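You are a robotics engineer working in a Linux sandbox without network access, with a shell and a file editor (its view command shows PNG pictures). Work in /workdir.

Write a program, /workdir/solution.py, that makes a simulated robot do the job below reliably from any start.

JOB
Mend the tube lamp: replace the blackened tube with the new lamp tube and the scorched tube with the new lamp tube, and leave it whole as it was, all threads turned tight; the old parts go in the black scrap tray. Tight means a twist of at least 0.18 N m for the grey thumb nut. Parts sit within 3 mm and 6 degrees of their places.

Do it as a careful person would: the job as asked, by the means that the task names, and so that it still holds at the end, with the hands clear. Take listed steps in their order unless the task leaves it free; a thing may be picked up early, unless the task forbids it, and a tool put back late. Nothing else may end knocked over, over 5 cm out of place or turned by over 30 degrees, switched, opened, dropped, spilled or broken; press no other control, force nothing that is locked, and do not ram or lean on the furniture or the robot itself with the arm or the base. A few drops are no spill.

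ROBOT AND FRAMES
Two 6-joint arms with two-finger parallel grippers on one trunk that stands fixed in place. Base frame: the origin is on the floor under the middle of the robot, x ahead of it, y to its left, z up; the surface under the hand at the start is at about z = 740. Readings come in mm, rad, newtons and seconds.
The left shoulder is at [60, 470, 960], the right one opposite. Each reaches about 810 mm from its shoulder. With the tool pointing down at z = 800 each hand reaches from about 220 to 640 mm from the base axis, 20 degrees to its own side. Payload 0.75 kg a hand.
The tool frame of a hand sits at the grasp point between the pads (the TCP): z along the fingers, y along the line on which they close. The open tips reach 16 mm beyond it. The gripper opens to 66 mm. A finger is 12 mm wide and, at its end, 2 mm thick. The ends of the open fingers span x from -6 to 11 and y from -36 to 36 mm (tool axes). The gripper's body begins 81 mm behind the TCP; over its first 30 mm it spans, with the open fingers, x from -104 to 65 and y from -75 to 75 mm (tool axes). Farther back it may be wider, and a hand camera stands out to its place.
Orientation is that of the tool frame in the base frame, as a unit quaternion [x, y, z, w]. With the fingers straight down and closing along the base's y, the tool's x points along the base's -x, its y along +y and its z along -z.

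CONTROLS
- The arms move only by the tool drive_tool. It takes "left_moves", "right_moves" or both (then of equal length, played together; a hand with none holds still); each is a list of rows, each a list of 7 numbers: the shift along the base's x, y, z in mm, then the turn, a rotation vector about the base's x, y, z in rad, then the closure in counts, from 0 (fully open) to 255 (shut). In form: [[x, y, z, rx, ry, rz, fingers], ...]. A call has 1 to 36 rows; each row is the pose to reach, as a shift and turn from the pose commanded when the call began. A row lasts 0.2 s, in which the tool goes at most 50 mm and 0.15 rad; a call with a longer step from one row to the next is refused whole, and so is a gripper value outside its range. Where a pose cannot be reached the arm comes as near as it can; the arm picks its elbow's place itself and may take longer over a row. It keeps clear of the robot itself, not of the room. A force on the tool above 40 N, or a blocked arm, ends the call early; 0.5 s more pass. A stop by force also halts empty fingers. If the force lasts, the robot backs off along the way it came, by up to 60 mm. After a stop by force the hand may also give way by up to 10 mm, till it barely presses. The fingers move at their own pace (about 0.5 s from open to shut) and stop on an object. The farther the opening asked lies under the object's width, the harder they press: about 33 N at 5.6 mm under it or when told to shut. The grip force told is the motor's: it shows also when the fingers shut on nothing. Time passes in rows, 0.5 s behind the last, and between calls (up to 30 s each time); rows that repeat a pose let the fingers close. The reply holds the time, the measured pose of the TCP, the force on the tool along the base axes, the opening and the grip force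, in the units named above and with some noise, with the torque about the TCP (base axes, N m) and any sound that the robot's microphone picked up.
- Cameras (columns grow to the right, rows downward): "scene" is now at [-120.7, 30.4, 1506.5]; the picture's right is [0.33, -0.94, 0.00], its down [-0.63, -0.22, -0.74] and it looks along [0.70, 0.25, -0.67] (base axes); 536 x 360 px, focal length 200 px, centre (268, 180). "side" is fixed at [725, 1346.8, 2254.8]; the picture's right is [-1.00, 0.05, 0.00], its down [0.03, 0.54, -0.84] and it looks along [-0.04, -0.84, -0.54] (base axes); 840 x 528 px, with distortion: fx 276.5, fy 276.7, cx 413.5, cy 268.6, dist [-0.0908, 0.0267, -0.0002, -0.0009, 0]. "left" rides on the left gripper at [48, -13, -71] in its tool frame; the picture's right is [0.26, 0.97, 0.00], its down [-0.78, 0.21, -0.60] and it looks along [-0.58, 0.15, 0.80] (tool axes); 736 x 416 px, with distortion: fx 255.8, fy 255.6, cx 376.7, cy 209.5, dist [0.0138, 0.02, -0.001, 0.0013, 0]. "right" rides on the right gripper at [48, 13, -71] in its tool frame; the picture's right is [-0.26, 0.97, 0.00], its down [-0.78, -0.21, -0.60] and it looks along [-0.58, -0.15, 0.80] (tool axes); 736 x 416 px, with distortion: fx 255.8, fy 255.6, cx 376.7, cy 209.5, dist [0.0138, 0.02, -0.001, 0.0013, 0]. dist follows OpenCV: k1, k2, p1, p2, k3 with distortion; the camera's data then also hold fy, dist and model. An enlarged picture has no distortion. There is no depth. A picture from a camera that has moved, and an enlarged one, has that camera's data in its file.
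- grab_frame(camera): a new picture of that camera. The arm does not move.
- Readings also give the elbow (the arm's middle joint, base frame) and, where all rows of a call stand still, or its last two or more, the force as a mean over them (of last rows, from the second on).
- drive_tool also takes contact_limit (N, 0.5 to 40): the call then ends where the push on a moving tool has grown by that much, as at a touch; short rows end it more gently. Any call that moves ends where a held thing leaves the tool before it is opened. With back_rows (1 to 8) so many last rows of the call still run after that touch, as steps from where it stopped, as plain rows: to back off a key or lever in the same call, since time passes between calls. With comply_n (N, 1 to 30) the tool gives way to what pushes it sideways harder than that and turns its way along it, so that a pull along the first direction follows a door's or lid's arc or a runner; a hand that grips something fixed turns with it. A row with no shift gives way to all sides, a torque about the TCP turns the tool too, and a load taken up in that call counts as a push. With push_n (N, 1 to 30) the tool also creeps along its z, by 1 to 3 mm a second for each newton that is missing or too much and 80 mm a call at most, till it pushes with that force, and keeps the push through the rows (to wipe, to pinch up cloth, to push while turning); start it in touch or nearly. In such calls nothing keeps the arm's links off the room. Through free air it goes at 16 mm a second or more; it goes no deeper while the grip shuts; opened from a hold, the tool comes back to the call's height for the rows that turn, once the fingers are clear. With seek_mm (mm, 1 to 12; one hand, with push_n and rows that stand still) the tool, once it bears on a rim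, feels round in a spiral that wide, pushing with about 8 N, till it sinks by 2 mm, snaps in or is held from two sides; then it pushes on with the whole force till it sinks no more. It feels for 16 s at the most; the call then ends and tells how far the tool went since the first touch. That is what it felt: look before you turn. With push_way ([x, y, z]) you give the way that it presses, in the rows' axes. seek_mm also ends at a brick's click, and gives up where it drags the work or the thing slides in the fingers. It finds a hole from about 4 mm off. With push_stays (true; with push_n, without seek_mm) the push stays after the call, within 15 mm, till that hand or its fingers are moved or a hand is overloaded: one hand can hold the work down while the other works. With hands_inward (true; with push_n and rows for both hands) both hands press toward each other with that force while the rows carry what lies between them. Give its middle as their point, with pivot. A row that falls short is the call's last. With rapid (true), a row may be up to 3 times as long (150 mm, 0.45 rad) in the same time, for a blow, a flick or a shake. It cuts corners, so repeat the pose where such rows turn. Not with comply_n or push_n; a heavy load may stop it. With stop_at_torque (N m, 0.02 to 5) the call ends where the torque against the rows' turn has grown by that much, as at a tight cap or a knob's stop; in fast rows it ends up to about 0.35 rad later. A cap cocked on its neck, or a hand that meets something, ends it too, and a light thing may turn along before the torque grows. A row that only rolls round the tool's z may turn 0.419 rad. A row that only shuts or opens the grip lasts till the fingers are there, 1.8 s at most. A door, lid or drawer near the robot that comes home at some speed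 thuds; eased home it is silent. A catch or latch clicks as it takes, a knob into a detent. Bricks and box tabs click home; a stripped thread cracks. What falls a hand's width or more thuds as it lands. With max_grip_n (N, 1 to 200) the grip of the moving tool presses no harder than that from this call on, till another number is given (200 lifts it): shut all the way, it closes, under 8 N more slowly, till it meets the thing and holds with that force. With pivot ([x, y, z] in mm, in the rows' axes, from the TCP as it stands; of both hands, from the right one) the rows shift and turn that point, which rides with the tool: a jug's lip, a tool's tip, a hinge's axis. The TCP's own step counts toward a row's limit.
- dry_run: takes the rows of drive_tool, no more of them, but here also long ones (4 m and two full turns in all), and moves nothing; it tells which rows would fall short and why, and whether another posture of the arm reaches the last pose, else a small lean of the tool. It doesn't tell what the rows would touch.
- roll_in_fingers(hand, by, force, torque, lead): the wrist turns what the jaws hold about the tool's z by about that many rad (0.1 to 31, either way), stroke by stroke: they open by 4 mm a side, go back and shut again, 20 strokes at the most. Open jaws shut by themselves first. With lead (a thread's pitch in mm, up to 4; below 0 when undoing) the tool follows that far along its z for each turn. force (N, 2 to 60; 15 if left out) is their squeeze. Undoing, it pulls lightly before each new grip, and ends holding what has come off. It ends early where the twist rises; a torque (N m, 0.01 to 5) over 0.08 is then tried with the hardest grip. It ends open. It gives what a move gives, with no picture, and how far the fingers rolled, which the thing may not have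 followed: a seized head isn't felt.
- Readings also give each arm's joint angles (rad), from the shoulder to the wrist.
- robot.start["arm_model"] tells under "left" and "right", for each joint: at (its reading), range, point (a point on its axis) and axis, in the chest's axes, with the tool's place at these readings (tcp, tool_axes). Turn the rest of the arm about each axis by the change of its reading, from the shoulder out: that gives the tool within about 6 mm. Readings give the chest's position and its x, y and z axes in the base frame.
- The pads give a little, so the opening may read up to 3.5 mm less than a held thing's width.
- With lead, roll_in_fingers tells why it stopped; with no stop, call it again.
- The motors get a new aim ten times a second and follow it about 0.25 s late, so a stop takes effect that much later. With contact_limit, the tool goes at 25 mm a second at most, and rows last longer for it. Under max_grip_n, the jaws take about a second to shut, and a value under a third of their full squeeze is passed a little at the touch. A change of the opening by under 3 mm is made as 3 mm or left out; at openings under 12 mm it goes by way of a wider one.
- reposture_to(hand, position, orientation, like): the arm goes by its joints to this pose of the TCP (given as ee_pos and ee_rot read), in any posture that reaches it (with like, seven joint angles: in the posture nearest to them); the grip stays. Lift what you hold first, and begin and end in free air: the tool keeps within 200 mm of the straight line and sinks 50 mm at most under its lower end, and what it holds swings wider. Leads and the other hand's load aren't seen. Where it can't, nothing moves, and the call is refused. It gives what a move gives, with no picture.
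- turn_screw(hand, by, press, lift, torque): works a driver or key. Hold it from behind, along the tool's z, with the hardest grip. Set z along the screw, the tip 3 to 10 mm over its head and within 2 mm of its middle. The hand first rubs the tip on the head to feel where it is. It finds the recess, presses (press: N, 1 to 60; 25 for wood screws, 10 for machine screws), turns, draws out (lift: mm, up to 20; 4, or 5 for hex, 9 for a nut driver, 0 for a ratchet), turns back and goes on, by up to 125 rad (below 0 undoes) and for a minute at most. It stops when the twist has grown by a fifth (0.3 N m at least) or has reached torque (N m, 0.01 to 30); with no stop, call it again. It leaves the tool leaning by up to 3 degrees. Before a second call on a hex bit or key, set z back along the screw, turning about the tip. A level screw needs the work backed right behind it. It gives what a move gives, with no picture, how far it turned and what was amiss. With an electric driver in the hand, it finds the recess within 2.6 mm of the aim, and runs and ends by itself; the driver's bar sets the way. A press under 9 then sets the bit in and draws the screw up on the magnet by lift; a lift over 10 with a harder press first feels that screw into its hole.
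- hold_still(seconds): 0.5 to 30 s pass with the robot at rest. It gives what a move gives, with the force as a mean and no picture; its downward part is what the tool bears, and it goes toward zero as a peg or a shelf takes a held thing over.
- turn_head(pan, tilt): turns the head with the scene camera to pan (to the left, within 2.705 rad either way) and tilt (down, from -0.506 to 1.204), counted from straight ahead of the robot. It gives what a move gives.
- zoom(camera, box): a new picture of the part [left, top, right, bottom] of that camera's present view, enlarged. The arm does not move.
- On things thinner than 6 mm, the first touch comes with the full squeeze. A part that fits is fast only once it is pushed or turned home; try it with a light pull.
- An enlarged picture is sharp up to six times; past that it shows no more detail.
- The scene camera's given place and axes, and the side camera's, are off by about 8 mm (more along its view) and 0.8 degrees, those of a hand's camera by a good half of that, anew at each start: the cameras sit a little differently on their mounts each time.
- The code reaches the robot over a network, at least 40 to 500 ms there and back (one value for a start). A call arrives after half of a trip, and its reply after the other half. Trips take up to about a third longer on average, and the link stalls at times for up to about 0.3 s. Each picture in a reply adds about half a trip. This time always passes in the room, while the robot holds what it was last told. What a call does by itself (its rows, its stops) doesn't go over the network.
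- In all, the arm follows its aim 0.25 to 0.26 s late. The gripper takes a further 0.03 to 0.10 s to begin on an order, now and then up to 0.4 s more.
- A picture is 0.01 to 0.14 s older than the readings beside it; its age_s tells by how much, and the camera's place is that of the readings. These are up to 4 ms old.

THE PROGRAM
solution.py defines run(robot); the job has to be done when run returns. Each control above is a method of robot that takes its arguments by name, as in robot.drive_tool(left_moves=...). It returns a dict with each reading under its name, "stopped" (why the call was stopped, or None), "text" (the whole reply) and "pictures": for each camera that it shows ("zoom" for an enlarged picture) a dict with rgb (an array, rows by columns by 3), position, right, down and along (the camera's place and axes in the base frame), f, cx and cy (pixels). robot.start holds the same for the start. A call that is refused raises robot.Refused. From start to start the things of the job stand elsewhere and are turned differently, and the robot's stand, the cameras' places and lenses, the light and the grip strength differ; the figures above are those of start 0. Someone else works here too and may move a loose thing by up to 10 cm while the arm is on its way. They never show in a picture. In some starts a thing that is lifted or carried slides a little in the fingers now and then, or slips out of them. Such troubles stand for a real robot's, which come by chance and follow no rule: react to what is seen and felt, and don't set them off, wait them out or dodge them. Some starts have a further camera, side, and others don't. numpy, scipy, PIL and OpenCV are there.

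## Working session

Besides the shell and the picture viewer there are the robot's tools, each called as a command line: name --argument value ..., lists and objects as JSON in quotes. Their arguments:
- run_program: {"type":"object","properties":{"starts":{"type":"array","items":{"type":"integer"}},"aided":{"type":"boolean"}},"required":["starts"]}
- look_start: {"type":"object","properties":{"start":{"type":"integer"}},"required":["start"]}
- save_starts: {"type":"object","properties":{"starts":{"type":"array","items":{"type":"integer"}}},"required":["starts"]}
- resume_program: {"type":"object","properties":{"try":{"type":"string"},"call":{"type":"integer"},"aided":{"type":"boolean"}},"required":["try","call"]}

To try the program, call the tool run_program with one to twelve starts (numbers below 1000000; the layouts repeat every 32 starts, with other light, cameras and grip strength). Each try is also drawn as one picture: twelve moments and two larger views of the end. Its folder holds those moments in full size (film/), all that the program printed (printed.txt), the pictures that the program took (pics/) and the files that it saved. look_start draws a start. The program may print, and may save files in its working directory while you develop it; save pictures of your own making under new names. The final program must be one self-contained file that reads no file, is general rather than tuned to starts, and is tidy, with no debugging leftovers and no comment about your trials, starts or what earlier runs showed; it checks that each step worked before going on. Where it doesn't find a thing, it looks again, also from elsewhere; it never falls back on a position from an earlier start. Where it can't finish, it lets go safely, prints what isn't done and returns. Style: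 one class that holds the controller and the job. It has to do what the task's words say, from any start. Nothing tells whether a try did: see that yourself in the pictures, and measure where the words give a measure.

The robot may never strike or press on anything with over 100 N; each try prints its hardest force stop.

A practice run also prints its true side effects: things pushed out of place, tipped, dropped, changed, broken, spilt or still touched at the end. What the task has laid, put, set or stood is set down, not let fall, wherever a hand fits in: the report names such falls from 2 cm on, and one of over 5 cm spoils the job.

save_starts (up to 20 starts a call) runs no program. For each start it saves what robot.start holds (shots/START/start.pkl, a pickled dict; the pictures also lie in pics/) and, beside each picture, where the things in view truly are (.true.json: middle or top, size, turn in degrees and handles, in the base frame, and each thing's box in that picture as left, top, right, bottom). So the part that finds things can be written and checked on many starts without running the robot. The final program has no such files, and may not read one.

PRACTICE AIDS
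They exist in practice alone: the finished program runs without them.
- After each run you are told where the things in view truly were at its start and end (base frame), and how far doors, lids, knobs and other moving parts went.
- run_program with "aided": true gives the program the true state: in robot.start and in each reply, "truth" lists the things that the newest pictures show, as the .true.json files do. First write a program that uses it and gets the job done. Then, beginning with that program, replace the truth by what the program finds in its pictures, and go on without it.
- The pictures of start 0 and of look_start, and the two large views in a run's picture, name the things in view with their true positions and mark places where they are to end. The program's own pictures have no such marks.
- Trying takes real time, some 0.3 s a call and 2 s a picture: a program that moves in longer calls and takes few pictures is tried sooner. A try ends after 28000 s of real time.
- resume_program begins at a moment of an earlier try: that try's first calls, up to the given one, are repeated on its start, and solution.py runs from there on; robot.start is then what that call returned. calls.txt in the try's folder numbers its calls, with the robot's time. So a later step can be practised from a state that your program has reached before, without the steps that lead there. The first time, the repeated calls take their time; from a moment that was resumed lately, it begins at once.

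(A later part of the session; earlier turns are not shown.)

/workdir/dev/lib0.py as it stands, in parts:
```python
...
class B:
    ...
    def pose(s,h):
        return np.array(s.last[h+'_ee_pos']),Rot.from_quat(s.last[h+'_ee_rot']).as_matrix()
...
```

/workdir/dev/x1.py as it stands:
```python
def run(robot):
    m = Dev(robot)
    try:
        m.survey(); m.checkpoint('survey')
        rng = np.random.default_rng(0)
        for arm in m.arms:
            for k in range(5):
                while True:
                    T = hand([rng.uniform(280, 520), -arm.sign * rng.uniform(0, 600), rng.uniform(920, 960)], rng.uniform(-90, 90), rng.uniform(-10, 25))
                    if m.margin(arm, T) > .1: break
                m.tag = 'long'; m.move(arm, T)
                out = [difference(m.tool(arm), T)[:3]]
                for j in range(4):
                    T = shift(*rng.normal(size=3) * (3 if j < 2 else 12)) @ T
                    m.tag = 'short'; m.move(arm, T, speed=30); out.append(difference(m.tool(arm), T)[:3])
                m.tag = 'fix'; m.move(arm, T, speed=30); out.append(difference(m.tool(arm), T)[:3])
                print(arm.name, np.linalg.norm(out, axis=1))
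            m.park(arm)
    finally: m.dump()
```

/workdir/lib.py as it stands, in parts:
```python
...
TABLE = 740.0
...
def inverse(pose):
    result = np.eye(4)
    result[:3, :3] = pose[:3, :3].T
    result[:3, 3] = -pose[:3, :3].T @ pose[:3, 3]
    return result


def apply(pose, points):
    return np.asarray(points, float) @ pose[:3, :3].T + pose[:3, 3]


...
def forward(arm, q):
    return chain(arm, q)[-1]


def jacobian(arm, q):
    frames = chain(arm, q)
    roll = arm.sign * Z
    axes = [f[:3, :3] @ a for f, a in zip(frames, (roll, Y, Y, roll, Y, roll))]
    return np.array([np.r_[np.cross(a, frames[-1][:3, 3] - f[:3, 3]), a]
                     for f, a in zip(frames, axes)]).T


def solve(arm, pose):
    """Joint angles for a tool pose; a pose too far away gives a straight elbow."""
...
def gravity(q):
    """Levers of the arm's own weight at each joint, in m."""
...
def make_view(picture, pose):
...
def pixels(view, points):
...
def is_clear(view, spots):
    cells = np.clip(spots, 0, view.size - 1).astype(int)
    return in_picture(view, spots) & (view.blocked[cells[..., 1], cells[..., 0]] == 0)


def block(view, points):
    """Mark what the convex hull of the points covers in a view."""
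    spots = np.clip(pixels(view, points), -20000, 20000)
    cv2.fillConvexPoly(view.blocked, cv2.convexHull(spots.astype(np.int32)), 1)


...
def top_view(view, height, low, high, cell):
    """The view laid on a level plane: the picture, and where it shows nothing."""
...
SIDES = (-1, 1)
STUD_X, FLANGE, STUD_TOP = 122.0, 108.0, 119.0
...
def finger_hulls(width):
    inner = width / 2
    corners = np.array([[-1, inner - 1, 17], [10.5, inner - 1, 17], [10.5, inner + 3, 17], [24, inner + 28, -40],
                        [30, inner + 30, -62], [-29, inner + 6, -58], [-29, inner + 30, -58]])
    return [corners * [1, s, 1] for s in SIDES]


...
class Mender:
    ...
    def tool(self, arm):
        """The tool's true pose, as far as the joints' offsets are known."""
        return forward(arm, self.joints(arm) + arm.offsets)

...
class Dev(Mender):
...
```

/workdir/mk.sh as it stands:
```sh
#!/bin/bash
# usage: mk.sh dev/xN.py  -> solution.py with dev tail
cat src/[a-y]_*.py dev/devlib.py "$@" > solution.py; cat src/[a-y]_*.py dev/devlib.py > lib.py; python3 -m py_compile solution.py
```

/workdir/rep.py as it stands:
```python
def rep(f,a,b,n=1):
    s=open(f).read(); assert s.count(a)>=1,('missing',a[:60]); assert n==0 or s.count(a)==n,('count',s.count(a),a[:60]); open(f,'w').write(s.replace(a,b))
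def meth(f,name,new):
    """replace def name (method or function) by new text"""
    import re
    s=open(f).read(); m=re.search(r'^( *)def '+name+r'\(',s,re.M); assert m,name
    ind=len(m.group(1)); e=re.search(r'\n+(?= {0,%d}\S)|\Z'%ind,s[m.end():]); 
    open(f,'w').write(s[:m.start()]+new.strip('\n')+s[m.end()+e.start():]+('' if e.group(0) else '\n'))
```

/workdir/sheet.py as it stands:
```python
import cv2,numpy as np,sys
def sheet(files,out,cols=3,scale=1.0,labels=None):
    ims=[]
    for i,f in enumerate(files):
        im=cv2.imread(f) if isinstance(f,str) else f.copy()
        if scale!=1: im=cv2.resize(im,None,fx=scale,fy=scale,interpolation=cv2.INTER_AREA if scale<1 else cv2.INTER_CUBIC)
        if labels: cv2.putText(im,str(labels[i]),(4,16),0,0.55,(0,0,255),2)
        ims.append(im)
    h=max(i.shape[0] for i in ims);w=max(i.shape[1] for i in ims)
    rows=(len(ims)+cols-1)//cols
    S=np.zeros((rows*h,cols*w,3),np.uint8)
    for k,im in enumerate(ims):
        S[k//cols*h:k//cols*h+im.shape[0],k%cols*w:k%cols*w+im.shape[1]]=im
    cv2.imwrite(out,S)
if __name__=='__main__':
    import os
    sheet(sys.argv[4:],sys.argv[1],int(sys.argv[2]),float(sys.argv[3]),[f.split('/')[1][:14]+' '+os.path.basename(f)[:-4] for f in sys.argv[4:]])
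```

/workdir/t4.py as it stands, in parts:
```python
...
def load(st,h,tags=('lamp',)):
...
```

run_program --starts '[1,9,3]' --aided true

```text
start 1: the program ran to its end; ended at 225 s after 112 calls; force stops 0; side effects: none; picture: runs/015_start1/film.png
truly, at the start (base frame, mm): tube lamp middle [412.0, 66.0, 799.0], turned -87.0 degrees; lamp hood middle [379.0, 65.0, 851.0], turned -87.0 degrees; lamp tube middle [381.0, 483.0, 762.0], turned -99.0 degrees; lamp tube middle [372.0, 426.0, 762.0], turned -99.0 degrees; grey thumb nut middle [374.0, 187.0, 855.0], turned -87.0 degrees; grey thumb nut middle [385.0, -57.0, 855.0], turned -87.0 degrees; black scrap tray top [518.0, -381.0, 744.0], turned -114.0 degrees; black scrap tray middle [518.0, -381.0, 755.0], turned -114.0 degrees; blue tube tray middle [380.0, 454.0, 752.0], turned -99.0 degrees
truly, at the end (base frame, mm): tube lamp middle [412.0, 66.0, 799.0], turned -87.0 degrees; lamp hood middle [379.0, 65.0, 851.0], turned -87.0 degrees; lamp tube middle [381.0, 483.0, 762.0], turned -99.0 degrees; lamp tube middle [372.0, 426.0, 762.0], turned -99.0 degrees; grey thumb nut middle [374.0, 187.0, 855.0], turned -87.0 degrees; grey thumb nut middle [385.0, -57.0, 855.0], turned -87.0 degrees; black scrap tray top [518.0, -381.0, 744.0], turned -114.0 degrees; blue tube tray middle [380.0, 454.0, 752.0], turned -99.0 degrees; black scrap tray middle [518.0, -381.0, 755.0], turned -114.0 degrees
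left camera [ 48.51 -14.64 -75.93] 0.9958035054454473
right camera [ 50.89  13.91 -74.39] 0.9917086408705732
[(27, np.float64(0.46)), (26, np.float64(0.48)), (58, np.float64(0.6)), (37, np.float64(0.52)), (62, np.float64(0.79)), (-51, np.float64(0.23)), (-43, np.float64(0.27)), (-43, np.float64(0.27))]
  [22] cal share 0.47 sup 102 at [359.71  56.42 734.74] [-1.79 -0.8 ] -84.4
  [24] cal share 0.48 sup 106 at [357.62  53.67 731.74] [-5.75  3.07] -83.8
  [26] cal share 0.83 sup 173 at [350.57  68.34 736.54] [-6.91 -1.84] -83.7
  [28] cal share 0.89 sup 143 at [369.16  52.33 734.85] [ 0.01 -0.23] -91.0
  [30] cal share 0.94 sup 218 at [367.92  56.95 740.28] [-0.03  0.36] -90.7
  [32] cal share 0.95 sup 194 at [367.9   53.7  739.67] [-0.08  0.12] -90.9
  [34] cal share 0.87 sup 176 at [368.82  52.17 740.5 ] [-0.03  0.16] -90.8
  [37] cal share 0.93 sup 215 at [335.89  95.72 753.38] [-1.95  0.65] -91.2
  [39] cal share 0.91 sup 228 at [387.46  68.55 743.26] [-0.2  -0.33] -88.4
  [41] cal share 0.88 sup 188 at [381.36  60.69 738.39] [-0.01 -0.85] -88.1
  [43] cal share 0.92 sup 226 at [379.33  64.04 740.69] [-0.31  0.07] -88.1
  [45] cal share 0.89 sup 227 at [381.49  62.41 738.93] [-0.15 -0.2 ] -87.9
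  [47] cal share 0.93 sup 240 at [380.69  65.39 740.19] [-0.07 -0.01] -87.4
  [49] cal share 0.96 sup 203 at [382.82  67.08 740.41] [-0.36  0.3 ] -87.8
[ 2.63  0.73 -0.67 -6.67 -2.23  0.06] [-0.75 -0.07 -0.22  1.66 -0.52  3.31] [383.55  65.41] -87.72913569337969 13 [0.55 1.16 0.5  1.14 1.01 0.4 ]
CHECKPOINT survey 50 81.4
left [0.96 2.15 2.03 1.47 0.89 1.13]
left [0.54 1.29 1.58 0.53 1.41 1.94]
left [1.02 0.78 0.38 0.67 1.38 1.17]
left [1.06 2.46 2.53 1.39 1.57 1.35]
left [1.79 1.04 1.68 0.67 0.61 0.97]
right [1.38 2.31 1.78 2.49 1.27 0.82]
right [1.26 1.23 1.74 1.32 1.44 0.76]
right [0.68 0.66 0.93 0.84 0.7  0.42]
right [0.37 0.48 0.75 1.08 0.42 0.77]
right [1.45 0.72 1.79 0.56 1.23 0.64]

start 9: the program ran to its end; ended at 205 s after 112 calls; force stops 0; side effects: none; picture: runs/015_start9/film.png
truly, at the start (base frame, mm): tube lamp middle [520.0, 271.0, 799.0], turned -104.0 degrees; lamp hood middle [488.0, 279.0, 851.0], turned -104.0 degrees; lamp tube middle [476.0, 584.0, 762.0], turned -104.0 degrees; lamp tube middle [462.0, 528.0, 762.0], turned -104.0 degrees; grey thumb nut middle [518.0, 397.0, 855.0], turned -104.0 degrees; grey thumb nut middle [458.0, 161.0, 855.0], turned -104.0 degrees; black scrap tray top [575.0, -228.0, 744.0], turned -64.0 degrees; black scrap tray middle [575.0, -228.0, 755.0], turned -64.0 degrees; blue tube tray middle [472.0, 555.0, 752.0], turned -104.0 degrees
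truly, at the end (base frame, mm): tube lamp middle [520.0, 271.0, 799.0], turned -104.0 degrees; lamp hood middle [488.0, 279.0, 851.0], turned -104.0 degrees; lamp tube middle [476.0, 584.0, 762.0], turned -104.0 degrees; lamp tube middle [462.0, 528.0, 762.0], turned -104.0 degrees; grey thumb nut middle [518.0, 397.0, 855.0], turned -104.0 degrees; grey thumb nut middle [458.0, 161.0, 855.0], turned -104.0 degrees; black scrap tray top [575.0, -228.0, 744.0], turned -64.0 degrees; blue tube tray middle [472.0, 555.0, 752.0], turned -104.0 degrees
left camera [ 44.27 -17.34 -68.73] 0.989135570602811
right camera [ 44.89  14.17 -68.6 ] 1.0
[(117, np.float64(0.75)), (116, np.float64(0.75)), (66, np.float64(0.62)), (3, np.float64(0.4)), (-30, np.float64(0.31)), (-27, np.float64(0.31)), (-44, np.float64(0.27)), (-51, np.float64(0.25))]
  [22] cal share 0.94 sup 193 at [490.95 282.69 739.27] [-1.06 -0.35] -101.6
  [24] cal share 0.93 sup 198 at [491.73 284.14 738.96] [-0.04 -0.06] -103.6
  [26] cal share 0.72 sup 196 at [491.   285.22 739.91] [-0.05  0.21] -103.9
  [28] cal share 0.53 sup 114 at [493.59 283.32 740.89] [ 2.1  -0.08] -104.7
  [30] cal share 0.95 sup 223 at [490.95 283.61 739.37] [-0.17  0.1 ] -103.6
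  [32] cal share 0.80 sup 152 at [491.93 282.71 739.86] [-0.01  0.18] -103.8
  [34] cal share 0.95 sup 174 at [491.84 281.64 740.06] [0.03 0.01] -103.9
  [37] cal share 0.85 sup 240 at [508.51 265.98 740.75] [ 4.69 -2.93] -103.6
  [39] cal share 0.84 sup 169 at [495.92 284.5  736.92] [ 0.33 -0.02] -103.8
  [41] cal share 0.90 sup 233 at [488.63 285.21 738.98] [ 0.11 -0.25] -103.4
  [43] cal share 0.90 sup 253 at [490.41 284.58 740.54] [ 0.08 -0.12] -103.6
  [45] cal share 0.75 sup 206 at [493.3  284.67 738.19] [ 0.63 -0.25] -103.7
  [47] cal share 0.91 sup 286 at [492.82 286.58 740.57] [-0.02  0.26] -103.6
  [49] cal share 0.89 sup 250 at [493.13 285.48 740.69] [0.02 0.26] -103.8
[-0.22 -0.25  0.42 -1.34 -0.84 -2.77] [-0.6  -0.27  0.24  2.89 -2.46  2.5 ] [491.79 284.9 ] -103.71817342632048 15 [0.62 0.49 0.32 0.81 0.3  0.2 ]
CHECKPOINT survey 50 72.0
left [1.55 1.02 1.07 0.86 0.13 0.59]
left [0.87 1.46 4.19 1.05 1.21 1.48]
left [0.99 1.35 1.05 1.   1.49 1.52]
left [0.69 1.24 0.6  0.61 0.94 1.26]
left [1.5  1.93 1.05 0.67 1.07 1.39]
right [1.26 1.07 2.8  0.66 0.68 0.59]
right [0.5  0.86 1.26 1.23 0.45 0.6 ]
right [1.33 0.69 0.69 1.15 0.65 0.69]
right [0.72 0.97 1.02 0.77 2.3  0.55]
right [1.5  0.57 1.14 1.19 0.72 1.15]

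start 3: the program ran to its end; ended at 205 s after 112 calls; force stops 0; side effects: none; picture: runs/015_start3/film.png
truly, at the start (base frame, mm): tube lamp middle [409.0, -81.0, 799.0], turned -96.0 degrees; lamp hood middle [376.0, -77.0, 851.0], turned -96.0 degrees; lamp tube middle [342.0, 474.0, 762.0], turned -80.0 degrees; lamp tube middle [353.0, 417.0, 762.0], turned -80.0 degrees; grey thumb nut middle [388.0, 44.0, 855.0], turned -96.0 degrees; grey thumb nut middle [364.0, -199.0, 855.0], turned -96.0 degrees; black scrap tray top [473.0, -378.0, 744.0], turned -75.0 degrees; black scrap tray middle [473.0, -378.0, 755.0], turned -75.0 degrees
truly, at the end (base frame, mm): tube lamp middle [409.0, -81.0, 799.0], turned -96.0 degrees; lamp hood middle [376.0, -77.0, 851.0], turned -96.0 degrees; lamp tube middle [342.0, 474.0, 762.0], turned -80.0 degrees; lamp tube middle [353.0, 417.0, 762.0], turned -80.0 degrees; grey thumb nut middle [388.0, 44.0, 855.0], turned -96.0 degrees; grey thumb nut middle [364.0, -199.0, 855.0], turned -96.0 degrees; black scrap tray top [473.0, -378.0, 744.0], turned -75.0 degrees; blue tube tray middle [351.0, 446.0, 752.0], turned -80.0 degrees; black scrap tray middle [473.0, -378.0, 755.0], turned -75.0 degrees
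left camera [ 48.52 -15.08 -69.5 ] 0.996605540828294
right camera [ 49.67  13.59 -72.5 ] 0.9877362181926085
[(7, np.float64(0.42)), (3, np.float64(0.38)), (5, np.float64(0.41)), (9, np.float64(0.43)), (140, np.float64(0.98)), (138, np.float64(0.99)), (-30, np.float64(0.31)), (103, np.float64(0.81))]
  [22] cal share 0.95 sup 189 at [382.44 -83.96 742.99] [2.34 0.49] -97.8
  [24] cal share 0.95 sup 183 at [380.44 -76.3  739.02] [ 0.29 -0.3 ] -96.5
  [26] cal share 0.94 sup 242 at [375.14 -75.77 740.64] [-0.1   0.04] -96.5
  [28] cal share 0.93 sup 237 at [376.67 -74.51 738.75] [0.4  0.08] -96.3
  [30] cal share 0.92 sup 224 at [372.86 -75.9  740.23] [-0.18  0.11] -96.3
  [32] cal share 0.88 sup 234 at [373.91 -77.69 738.67] [ 0.13 -0.23] -96.7
  [34] cal share 0.94 sup 168 at [375.11 -78.28 741.19] [-0.14 -0.06] -96.3
  [37] cal share 0.94 sup 236 at [377.04 -74.11 740.67] [0.25 0.88] -96.2
  [39] cal share 0.93 sup 234 at [377.09 -73.64 740.53] [0.14 0.74] -96.3
  [41] cal share 0.87 sup 222 at [375.09 -78.01 739.52] [0.01 0.27] -96.2
  [43] cal share 0.82 sup 204 at [373.26 -76.87 739.97] [-0.12  0.04] -96.2
  [45] cal share 0.77 sup 192 at [374.64 -77.16 740.68] [0.06 0.07] -96.3
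  [47] cal share 0.95 sup 230 at [376.59 -74.95 739.48] [0.06 0.23] -96.5
  [49] cal share 0.90 sup 150 at [375.91 -75.29 740.04] [-0.27  0.25] -96.0
[-1.05 -0.2   0.09  2.25  1.17  0.22] [-0.53 -0.03  0.05  0.75  1.02  1.11] [375.18 -77.14] -96.24283622980894 17 [1.1  0.74 0.66 0.56 0.54 0.37]
CHECKPOINT survey 50 71.4
left [1.37 1.55 1.95 0.18 1.63 0.67]
left [1.14 0.73 1.4  0.58 0.91 0.64]
left [0.87 1.14 0.53 0.51 1.84 1.94]
left [0.72 0.94 0.85 0.6  0.67 1.14]
left [0.69 1.65 0.57 0.34 0.53 1.29]
right [1.15 1.83 1.56 2.57 1.99 0.84]
right [0.65 0.24 0.87 0.9  0.81 0.58]
right [0.69 1.26 0.27 0.72 0.7  0.7 ]
right [0.47 0.62 1.07 1.2  1.23 0.69]
right [0.88 1.14 1.43 0.95 0.54 1.  ]
```

```bash
cd /workdir
cat > /tmp/c.py <<'E'
from lib import *
import matplotlib; matplotlib.use('Agg'); import matplotlib.pyplot as plt
S=pickle.load(open('shots/1/start.pkl','rb')); m=Dev(Record(start=S)); A={a.name:a for a in m.arms}
fig,ax=plt.subplots(3,6,figsize=(20,11))
for st,c in zip((1,9,3),'rgb'):
  M=pickle.load(open(f'runs/015_start{st}/log.pkl','rb'))['moves']
  for h,mk in(('left','o'),('right','x')):
    L=[l for l in M if l['arm']==h]
    e=np.array([l['q']-l['cmd'] for l in L])*1000; g=np.array([gravity(l['q']) for l in L]); way=np.array([l['way'] for l in L]); dr=np.array([l['driven'] for l in L])
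    tau=np.array([jacobian(A[h],l['q']).T@np.r_[np.array(l['F'])/1000,l['T']] for l in L])
    err=np.array([l['q']-l['goal'] for l in L])*1000; tag=np.array([['','long','short','fix'].index(l['tag']) if l['free']!='jump' else 0 for l in L])
    for j in range(6):
        k=dr[:,j]; ax[0,j].plot(g[k,j] if 0<j<5 else np.arange(len(L))[k],e[k,j],c+mk,ms=4); ax[1,j].plot(e[:,j],tau[:,j],c+mk,ms=4); ax[2,j].plot(tag[k]+np.random.rand(k.sum())*.5,(err*way)[k,j],c+mk,ms=4)
    out=[]
    for j in range(6):
        Am=np.c_[e[:,j]/1000,np.ones(len(e)),g[:,j]]; x=np.linalg.lstsq(Am,tau[:,j],rcond=None)[0]; out.append(f'{x} {np.std(Am@x-tau[:,j]):.2f}')
    print(st,h,*out)
for a in ax.ravel(): a.grid()
plt.tight_layout(); plt.savefig('v/a.png',dpi=90)
E
./py /tmp/c.py
```

```text
Traceback (most recent call last):
  File "/tmp/c.py", line 2, in <module>
    import matplotlib; matplotlib.use('Agg'); import matplotlib.pyplot as plt
    ^^^^^^^^^^^^^^^^^
ModuleNotFoundError: No module named 'matplotlib'
```

View /workdir/v/a.png

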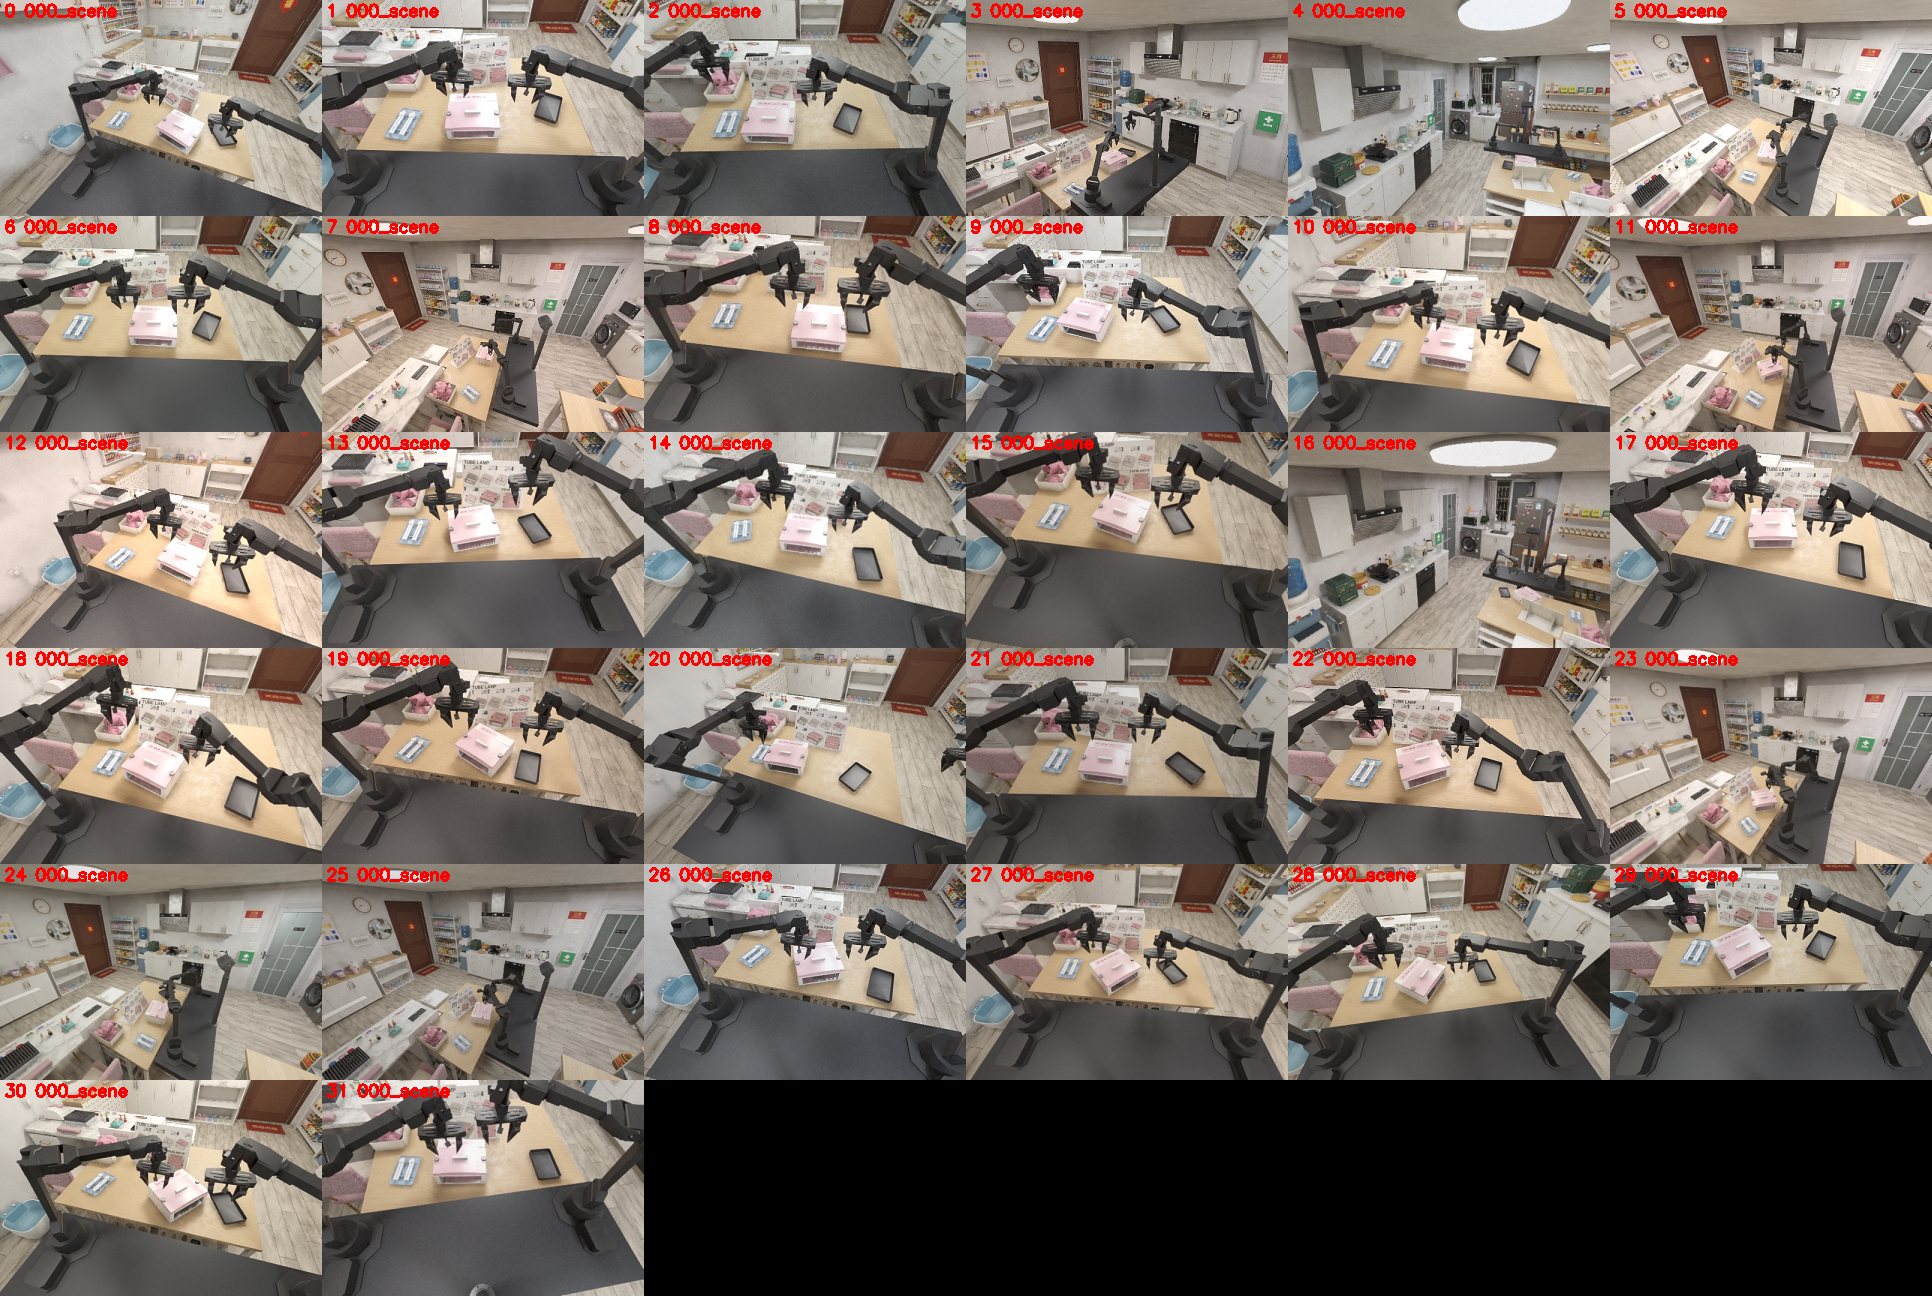

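```bash
cd /workdir && cat > /tmp/c.py <<'E'
from lib import *
np.set_printoptions(precision=1)
S=pickle.load(open('shots/1/start.pkl','rb')); m=Dev(Record(start=S)); A={a.name:a for a in m.arms}
AL=[]
for st in (1,9,3):
  M=pickle.load(open(f'runs/015_start{st}/log.pkl','rb'))['moves']
  for h in('left','right'):
    L=[l for l in M if l['arm']==h]
    e=np.array([l['q']-l['cmd'] for l in L])*1000; g=np.array([gravity(l['q']) for l in L]); way=np.array([l['way'] for l in L]); dr=np.array([l['driven'] for l in L])
    tau=np.array([jacobian(A[h],l['q']).T@np.r_[np.array(l['F'])/1000,l['T']] for l in L])
    err=np.array([l['q']-l['goal'] for l in L])*1000; tag=np.array([['','long','short','fix'].index(l['tag']) if l['free']!='jump' else 0 for l in L])
    AL.append((e,g,way,dr,tau,err,tag))
    out=[]
    for j in range(6):
        k=dr[:,j]; Am=np.c_[np.ones(len(e)),g[:,j],way[:,j],way[:,j]*abs(g[:,j])][k]; x=np.linalg.solve(Am.T@Am+np.eye(4)*1e-3,Am.T@e[k,j]); g0=g[:,j].mean()
        out.append(f'sag {x[0]+x[1]*g0:5.1f} fr {-x[2]-x[3]*abs(g0):4.1f} ({np.std(Am@x-e[k,j]):.1f})|')
    print(st,h[0],*out)
e,g,way,dr,tau,err,tag=[np.concatenate(z) for z in zip(*AL)]
for j in range(6):
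    Am=np.c_[e[:,j]/1000,np.ones(len(e)),g[:,j]]; x=np.linalg.solve(Am.T@Am+np.eye(3)*1e-9,Am.T@tau[:,j])
    k=dr[:,j]; B=np.c_[np.ones(len(e)),g[:,j],way[:,j],way[:,j]*abs(g[:,j])][k]; y=np.linalg.solve(B.T@B+np.eye(4)*1e-3,B.T@e[k,j])
    print(j,'K',x,f'{np.std(Am@x-tau[:,j]):.2f}','lag',y,f'{np.std(B@y-e[k,j]):.1f}','g',f'{g[:,j].mean():.2f}','overshoot by tag',*[f'{(err*way)[k&(tag==t),j].mean():.1f}±{(err*way)[k&(tag==t),j].std():.1f}' for t in range(4)],'undriven',f'{err[~k,j].std():.1f}')
E
./py /tmp/c.py
```

```text
1 l sag   0.6 fr  2.3 (1.8)| sag  17.2 fr 12.7 (2.2)| sag   7.6 fr  8.8 (3.6)| sag   0.3 fr  3.2 (2.6)| sag   0.0 fr  4.0 (3.2)| sag  -0.5 fr  4.1 (3.2)|
1 r sag   1.0 fr  2.8 (2.2)| sag  16.5 fr 11.6 (2.1)| sag   6.7 fr  8.3 (3.5)| sag  -1.0 fr  1.6 (2.6)| sag   1.4 fr  3.9 (3.3)| sag  -0.2 fr  3.1 (3.1)|
9 l sag   0.7 fr  2.8 (1.7)| sag  17.4 fr 12.2 (2.6)| sag   7.3 fr  6.5 (4.5)| sag  -0.1 fr  2.7 (1.9)| sag   0.5 fr  4.7 (3.8)| sag   0.1 fr  4.0 (2.7)|
9 r sag   0.4 fr  2.0 (1.9)| sag  15.9 fr 11.8 (2.2)| sag   7.6 fr  6.7 (3.9)| sag  -1.2 fr  1.8 (3.1)| sag   1.2 fr  4.0 (3.1)| sag  -0.0 fr  3.7 (3.3)|
3 l sag   0.8 fr  2.1 (1.8)| sag  17.9 fr 12.2 (2.7)| sag   7.6 fr  7.5 (4.5)| sag  -0.5 fr  2.6 (3.3)| sag  -0.2 fr  3.5 (3.8)| sag  -0.4 fr  3.5 (3.9)|
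3 r sag   0.2 fr  3.1 (1.4)| sag  15.9 fr 11.4 (2.1)| sag   6.4 fr  7.2 (3.1)| sag  -0.7 fr  1.9 (2.0)| sag   2.0 fr  3.9 (3.1)| sag  -1.0 fr  3.0 (2.9)|
0 K [10.5 -0.   0. ] 0.34 lag [ 0.6  0.  -2.5  0. ] 1.9 g 0.00 overshoot by tag 1.5±2.3 -0.0±1.8 -0.0±1.5 -0.0±1.5 undriven 1.4
1 K [-10.5  -0.2   2. ] 0.57 lag [  1.   47.8  -2.  -30.4] 2.4 g 0.33 overshoot by tag 0.5±3.0 0.5±2.4 0.2±2.4 0.1±2.3 undriven 2.0
2 K [204.3  -0.5  -3.2] 1.06 lag [  8.4  -4.   -4.2 -11.3] 4.1 g 0.29 overshoot by tag 0.4±5.9 1.4±4.3 0.2±3.3 -0.5±3.4 undriven 4.2
3 K [ 6.   0.  -0.6] 0.13 lag [ -0.7 -31.4  -2.3  -7.1] 2.9 g -0.00 overshoot by tag 1.4±3.4 -0.0±3.3 0.8±3.0 0.6±4.4 undriven 2.2
4 K [-76.8   0.1   0.5] 1.38 lag [ 0.7 17.9 -3.8 10. ] 3.6 g 0.01 overshoot by tag 0.4±4.4 1.5±4.5 0.2±3.5 -0.6±2.4 undriven 2.7
5 K [0.7 0.  0. ] 0.03 lag [-0.3  0.  -3.5  0. ] 3.2 g 0.00 overshoot by tag 0.5±3.3 -1.3±3.5 0.8±3.3 -0.2±3.9 undriven 3.8
```

```bash
cd /workdir && cat > /tmp/c.py <<'E'
from lib import *
np.set_printoptions(precision=2)
S=pickle.load(open('shots/1/start.pkl','rb')); m=Dev(Record(start=S)); A={a.name:a for a in m.arms}
L=[l for st in (1,9,3) for l in pickle.load(open(f'runs/015_start{st}/log.pkl','rb'))['moves']]
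F=np.array([np.r_[l['F'],l['T']] for l in L])
for name in('full','pos','pos3'):
  rows=[]
  for l in L:
    J=jacobian(A[l['arm']],l['q']).copy(); J[:3]/=1000; e=l['q']-l['cmd']; g=gravity(l['q'])
    M={'full':np.linalg.inv(J.T)[:3],'pos':np.linalg.pinv(J[:3].T),'pos3':np.c_[np.linalg.inv(J[:3,:3].T),np.zeros((3,3))]}[name]
    rows.append(np.c_[M*e,(M*g)[:,1:5],M*l['way']])
  B=np.concatenate(rows); 
  for cols in(10,16):
    x=np.linalg.lstsq(B[:,:cols],F[:,:3].ravel(),rcond=None)[0]; print(name,x,np.std(B[:,:cols]@x-F[:,:3].ravel()),F[:,:3].std())
for l in L[25:37]: print(l['tag'],(l['q']-l['cmd'])*1000,l['F'],l['T'])
E
./py /tmp/c.py
```

```text
full [ 45.18 105.79  32.1   33.08 -77.08 -35.71  -4.25  -0.66   7.16   3.21] 2.2642572381522132 4.6454284650764635
full [ 28.58 -32.87  30.35  35.21 -52.65 -39.7    2.77  -0.75   5.01   1.92  -0.02  -1.37  -0.45   0.19  -0.14  -0.08] 1.4942592984503307 4.6454284650764635
pos [ 26.45  80.87 352.59  45.6  137.89  -0.    -2.87  -8.38   2.62  -0.75] 2.277520912005913 4.6454284650764635
pos [  3.04  50.43 112.97   2.5   61.42   0.    -1.38  -2.49   3.39  -0.58  -0.07  -0.24  -2.08  -0.07   0.11  -0.  ] 1.9013759921609326 4.6454284650764635
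pos3 [ 17.14  58.12 119.81   0.     0.     0.    -1.9   -2.42   0.     0.  ] 2.7067219680219 4.6454284650764635
pos3 [-0.6  12.51 23.86 -0.    0.    0.    0.37 -0.36  0.    0.   -0.07 -0.23 -1.35  0.    0.    0.  ] 1.962512311671218 4.6454284650764635
 [ 1.67  6.96 16.16 -1.66  0.39 -9.88] [-6.5, -8.1, -1.7] [-0.03, -0.04, 0.02]
 [-1.92 11.68  7.73  3.85  5.08 -8.62] [-7.9, -11.8, -4.1] [0.16, -0.05, 0.03]
 [ 3.09 14.92  0.43 -1.84 -3.55 -0.29] [5.3, -1.4, 2.1] [-0.1, -0.06, -0.04]
long [-0.82  3.19 17.24 -8.87 -2.47  7.29] [-6.3, 4.4, -0.2] [0.01, -0.18, 0.05]
short [ 2.8  26.11  7.29 -3.1  -4.8  -0.89] [7.7, -4.8, -1.8] [0.03, -0.15, 0.02]
short [-2.59  2.08 19.46  2.12 -5.45 -4.21] [-3.6, 3.9, -0.4] [-0.03, 0.07, -0.02]
short [-4.43  5.05 18.51  2.91 -6.18 -5.23] [-6.6, 4.3, -0.5] [-0.1, -0.12, 0.07]
short [-1.43 33.18 -3.27 -3.62  8.01  0.77] [6.1, -5.1, -1.0] [0.03, 0.13, -0.05]
fix [ 3.48 34.2  -6.47 -9.95 10.83  6.12] [6.0, -4.9, -1.9] [0.1, 0.02, 0.0]
long [-2.2   3.18 17.6   2.95 -3.84 -3.63] [-4.2, 4.2, -0.8] [-0.11, -0.05, 0.01]
short [-2.51 32.11  0.59  0.38 -2.52 -4.75] [8.1, -5.2, -0.7] [-0.04, -0.15, 0.03]
short [ 0.38  5.92 16.18 -7.93  3.26 -3.75] [-5.5, 4.6, -0.7] [0.11, 0.05, -0.07]
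```

```bash
cd /workdir && cat > /tmp/c.py <<'E'
from lib import *
np.set_printoptions(precision=1)
L=[l for st in (1,9,3) for l in pickle.load(open(f'runs/015_start{st}/log.pkl','rb'))['moves']]
q=np.array([l['q'] for l in L]); e=np.array([l['q']-l['cmd'] for l in L])*1000; w=np.array([l['way'] for l in L]); dr=np.array([l['driven'] for l in L]); g=np.array([gravity(x) for x in q])
dq=np.abs(np.diff(q,axis=0,prepend=q[:1]))
for j in range(6):
    k=dr[:,j]; base=np.c_[np.ones(len(q)),g[:,j]+1e-9*q[:,0],w[:,j],w[:,j]*abs(g[:,j])]
    def rms(B): x=np.linalg.lstsq(B[k],e[k,j],rcond=None)[0]; return np.std(B[k]@x-e[k,j]),x[-1]
    C={**{f'w{i}':w[:,i] for i in range(6)},**{f'q{i}':q[:,i] for i in range(6)},**{f'g{i}':g[:,i] for i in range(1,5)},'wlog':w[:,j]*np.log(dq[:,j]+.003),'wsmall':w[:,j]*np.exp(-dq[:,j]/.006)}
    r=sorted((rms(np.c_[base,v]),n) for n,v in C.items())[:3]
    best=min((rms(np.c_[base,np.sin(f*q[:,j]),np.cos(f*q[:,j])])[0],f) for f in np.arange(2,400,.5))
    print(j,f'{rms(base)[0]:.2f}',[(n,f'{a:.2f} {b:.1f}') for (a,b),n in r],best)
E
./py /tmp/c.py
```

```text
0 1.89 [('wlog', '1.77 0.4'), ('wsmall', '1.81 -1.9'), ('w5', '1.84 -0.6')] (np.float64(1.8109323990806547), np.float64(18.0))
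1 2.37 [('w4', '2.35 -0.3'), ('g1', '2.35 -929318423.9'), ('q0', '2.35 0.9')] (np.float64(2.3123774431349244), np.float64(225.0))
2 4.05 [('q5', '4.03 0.3'), ('wlog', '4.03 -0.2'), ('q4', '4.04 1.2')] (np.float64(3.9710714939453178), np.float64(193.0))
3 2.92 [('q5', '2.78 0.7'), ('wsmall', '2.85 -2.1'), ('q2', '2.88 -1.1')] (np.float64(2.8221233191998465), np.float64(2.5))
4 3.56 [('q5', '3.53 -0.4'), ('q1', '3.53 -1.5'), ('q2', '3.53 1.2')] (np.float64(3.4565881217635575), np.float64(252.0))
5 3.24 [('q5', '3.09 -0.8'), ('wlog', '3.16 -0.3'), ('q4', '3.18 -2.3')] (np.float64(3.0829443070536144), np.float64(334.5))
```

```bash
cd /workdir && cat > /tmp/c.py <<'E'
from lib import *
from sheet import sheet
ims=[]
for st in (1,9,3):
    S=pickle.load(open(f'runs/015_start{st}/state_survey.pkl','rb')); V=pickle.load(open(f'runs/015_start{st}/log.pkl','rb'))['views']
    acc=[]
    for d in V[:8]:
        a=S[d['arm']]; tool=forward(a,d['q']+a.offsets); v=make_view(d['picture'],tool@a.camera)
        for h in finger_hulls(66): block(v,apply(tool,h))
        im,bl=top_view(v,740,(100,-800),(1000,1100),3.); acc.append(np.where(bl[...,None],np.nan,im))
    M=np.nan_to_num(np.nanmedian(acc,0)).astype(np.uint8)[...,::-1].transpose(1,0,2)[::-1,::-1].copy()
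    for y in(-470,470): cv2.circle(M,(int((1100-y)/3),int((1000-60)/3)),200,(255,0,0),1)
    for y in range(-800,1100,100):
        for x in range(100,1000,100): cv2.circle(M,(int((1100-y)/3),int((1000-x)/3)),1,(0,0,255),-1)
    ims.append(M)
    if st==1: raw=[cv2.resize(d['picture']['rgb'][...,::-1],(633,300)) for d in V[:4]]+[cv2.resize(V[i]['picture']['rgb'][...,::-1],(633,300)) for i in(4,6)]
sheet(ims+raw,'v/a.png',3)
E
./py /tmp/c.py 2>&1 | grep -v -i warn
```

```text
  M=np.nan_to_num(np.nanmedian(acc,0)).astype(np.uint8)[...,::-1].transpose(1,0,2)[::-1,::-1].copy()
```

View /workdir/v/a.png

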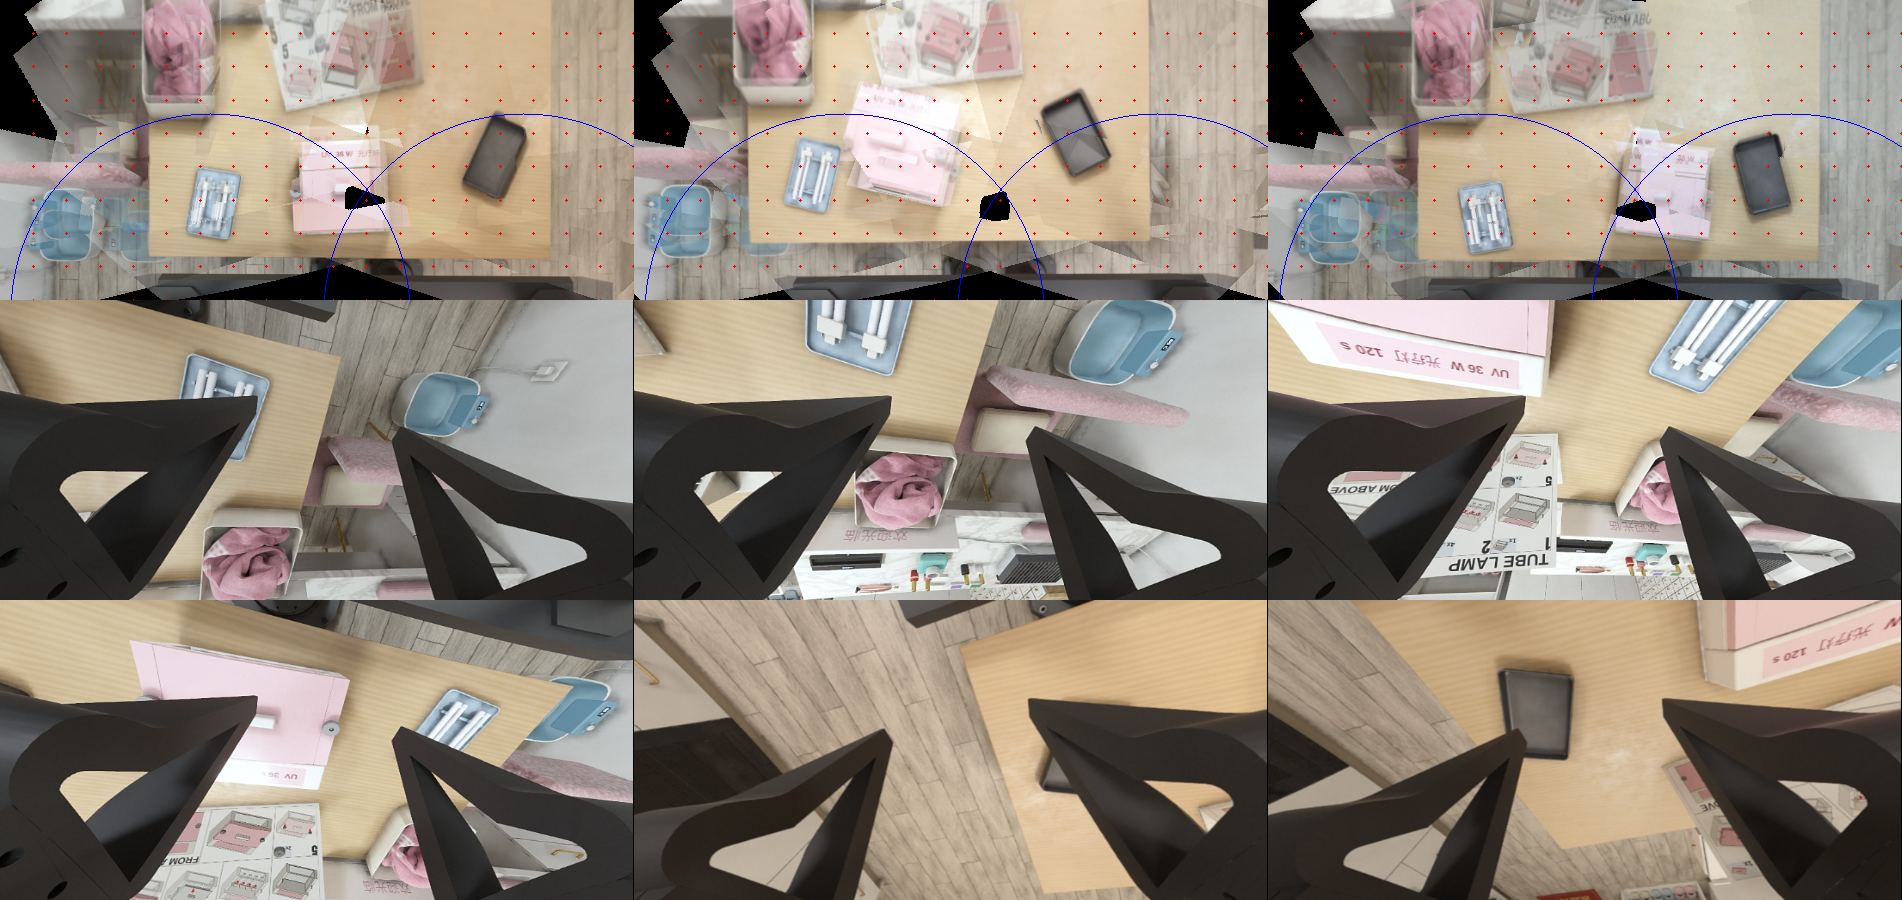

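```bash
cd /workdir && cat >> src/b_vision.py <<'E'

def bare_table(views, lamp):
    """A map of the cells in which some views show the table's colour, as seen beside the lamp."""
    local = np.abs(apply(inverse(lamp), MAP_POINTS)[..., :2] - [0, 35])
    beside = (local[..., 0] > 150) & (local[..., 0] < 260) & (local[..., 1] < 100)
    tops = [top_view(view, TABLE, MAP_LOW, MAP_HIGH, MAP_CELL) for view in views]
    tints = np.array([-np.diff(np.log(image + 8), axis=2) for image, _ in tops])
    shown = np.array([(blind == 0) & (image.mean(2) > 50) for image, blind in tops])
    whites = [sample(view, apply(lamp, [[s * 115, y, FLANGE] for s in SIDES for y in (105, 120, 135)])) for view in views]
    whites = np.concatenate(whites)
    white = np.median(-np.diff(np.log(whites[whites.max(1) < 250] + 8), axis=1), axis=0)
    wood = np.median(tints[shown & beside], axis=0) - white
    along = (tints - white) @ wood / (wood @ wood)
    aside = (tints - white) @ [wood[1], -wood[0]] / (wood @ wood)
    return (shown & (along > 0.68) & (abs(aside) < 0.3 * along)).sum(0), shown.sum(0), along, shown


def sample(view, points):
    spots = pixels(view, points)
    cells = spots[is_clear(view, spots)].round().astype(int)
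    return view.image[cells[:, 1], cells[:, 0]]

E
cat >> src/a_geo.py <<'E'

MAP_LOW, MAP_HIGH, MAP_CELL = np.array([150.0, -750.0]), np.array([900.0, 950.0]), 5.0
MAP_POINTS = np.dstack([*np.meshgrid(*(np.arange(a, b, MAP_CELL) for a, b in zip(MAP_LOW, MAP_HIGH))),
                        np.full(((MAP_HIGH - MAP_LOW) / MAP_CELL).astype(int)[::-1], TABLE)])

E
./mk.sh dev/x1.py; cat > off.py <<'E'
from lib import *
from sheet import sheet
import glob,json
def load(run,state=None):
    V=pickle.load(open(f'runs/{run}/log.pkl','rb'))['views']
    S=pickle.load(open(f'runs/{run}/state_{state}.pkl','rb')) if state else None
    out=[]
    for d in V:
        a=Record(name=d['arm'],sign=-1 if d['arm']=='left' else 1); a.shoulder=np.array([60,-470.*a.sign,960]); a.offsets=d['offsets']; a.camera=d['camera']
        if S: a=S[d['arm']]
        tool=forward(a,d['q']+a.offsets); v=make_view(d['picture'],tool@a.camera); v.tool=tool; v.arm=a; v.picture=d['picture']; v.n=d['n']; v.tag=d['tag']; v.width=d['width']; v.box=d['box']; v.q=d['q']; v.lamp=d['lamp']
        v.items={k:v.pose@T for k,T in d['items']}
        for h in finger_hulls(d['width']): block(v,apply(tool,h))
        out.append(v)
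    return out,S
def upright(M): return np.ascontiguousarray(M.swapaxes(0,1)[::-1,::-1])
E
cat > /tmp/c.py <<'E'
from off import *
ims=[]
for st in (1,9,3):
    V,S=load(f'015_start{st}','survey')
    for h in('left','right'):
        n,t,al,sh=bare_table([v for v in V if v.arm.name==h],S['lamp'])
        mx=np.where(sh,al,-1).max(0)
        ims.append(upright(np.dstack([np.clip(mx*200,0,255)]*3).astype(np.uint8)))
        ims.append(upright(np.dstack([(t>0)*80,np.clip(n*100,0,255),255*n/(t+1e-6)]).astype(np.uint8)))
sheet(ims,'v/a.png',4,1.35)
E
./py /tmp/c.py
```

```text
(no output)
```

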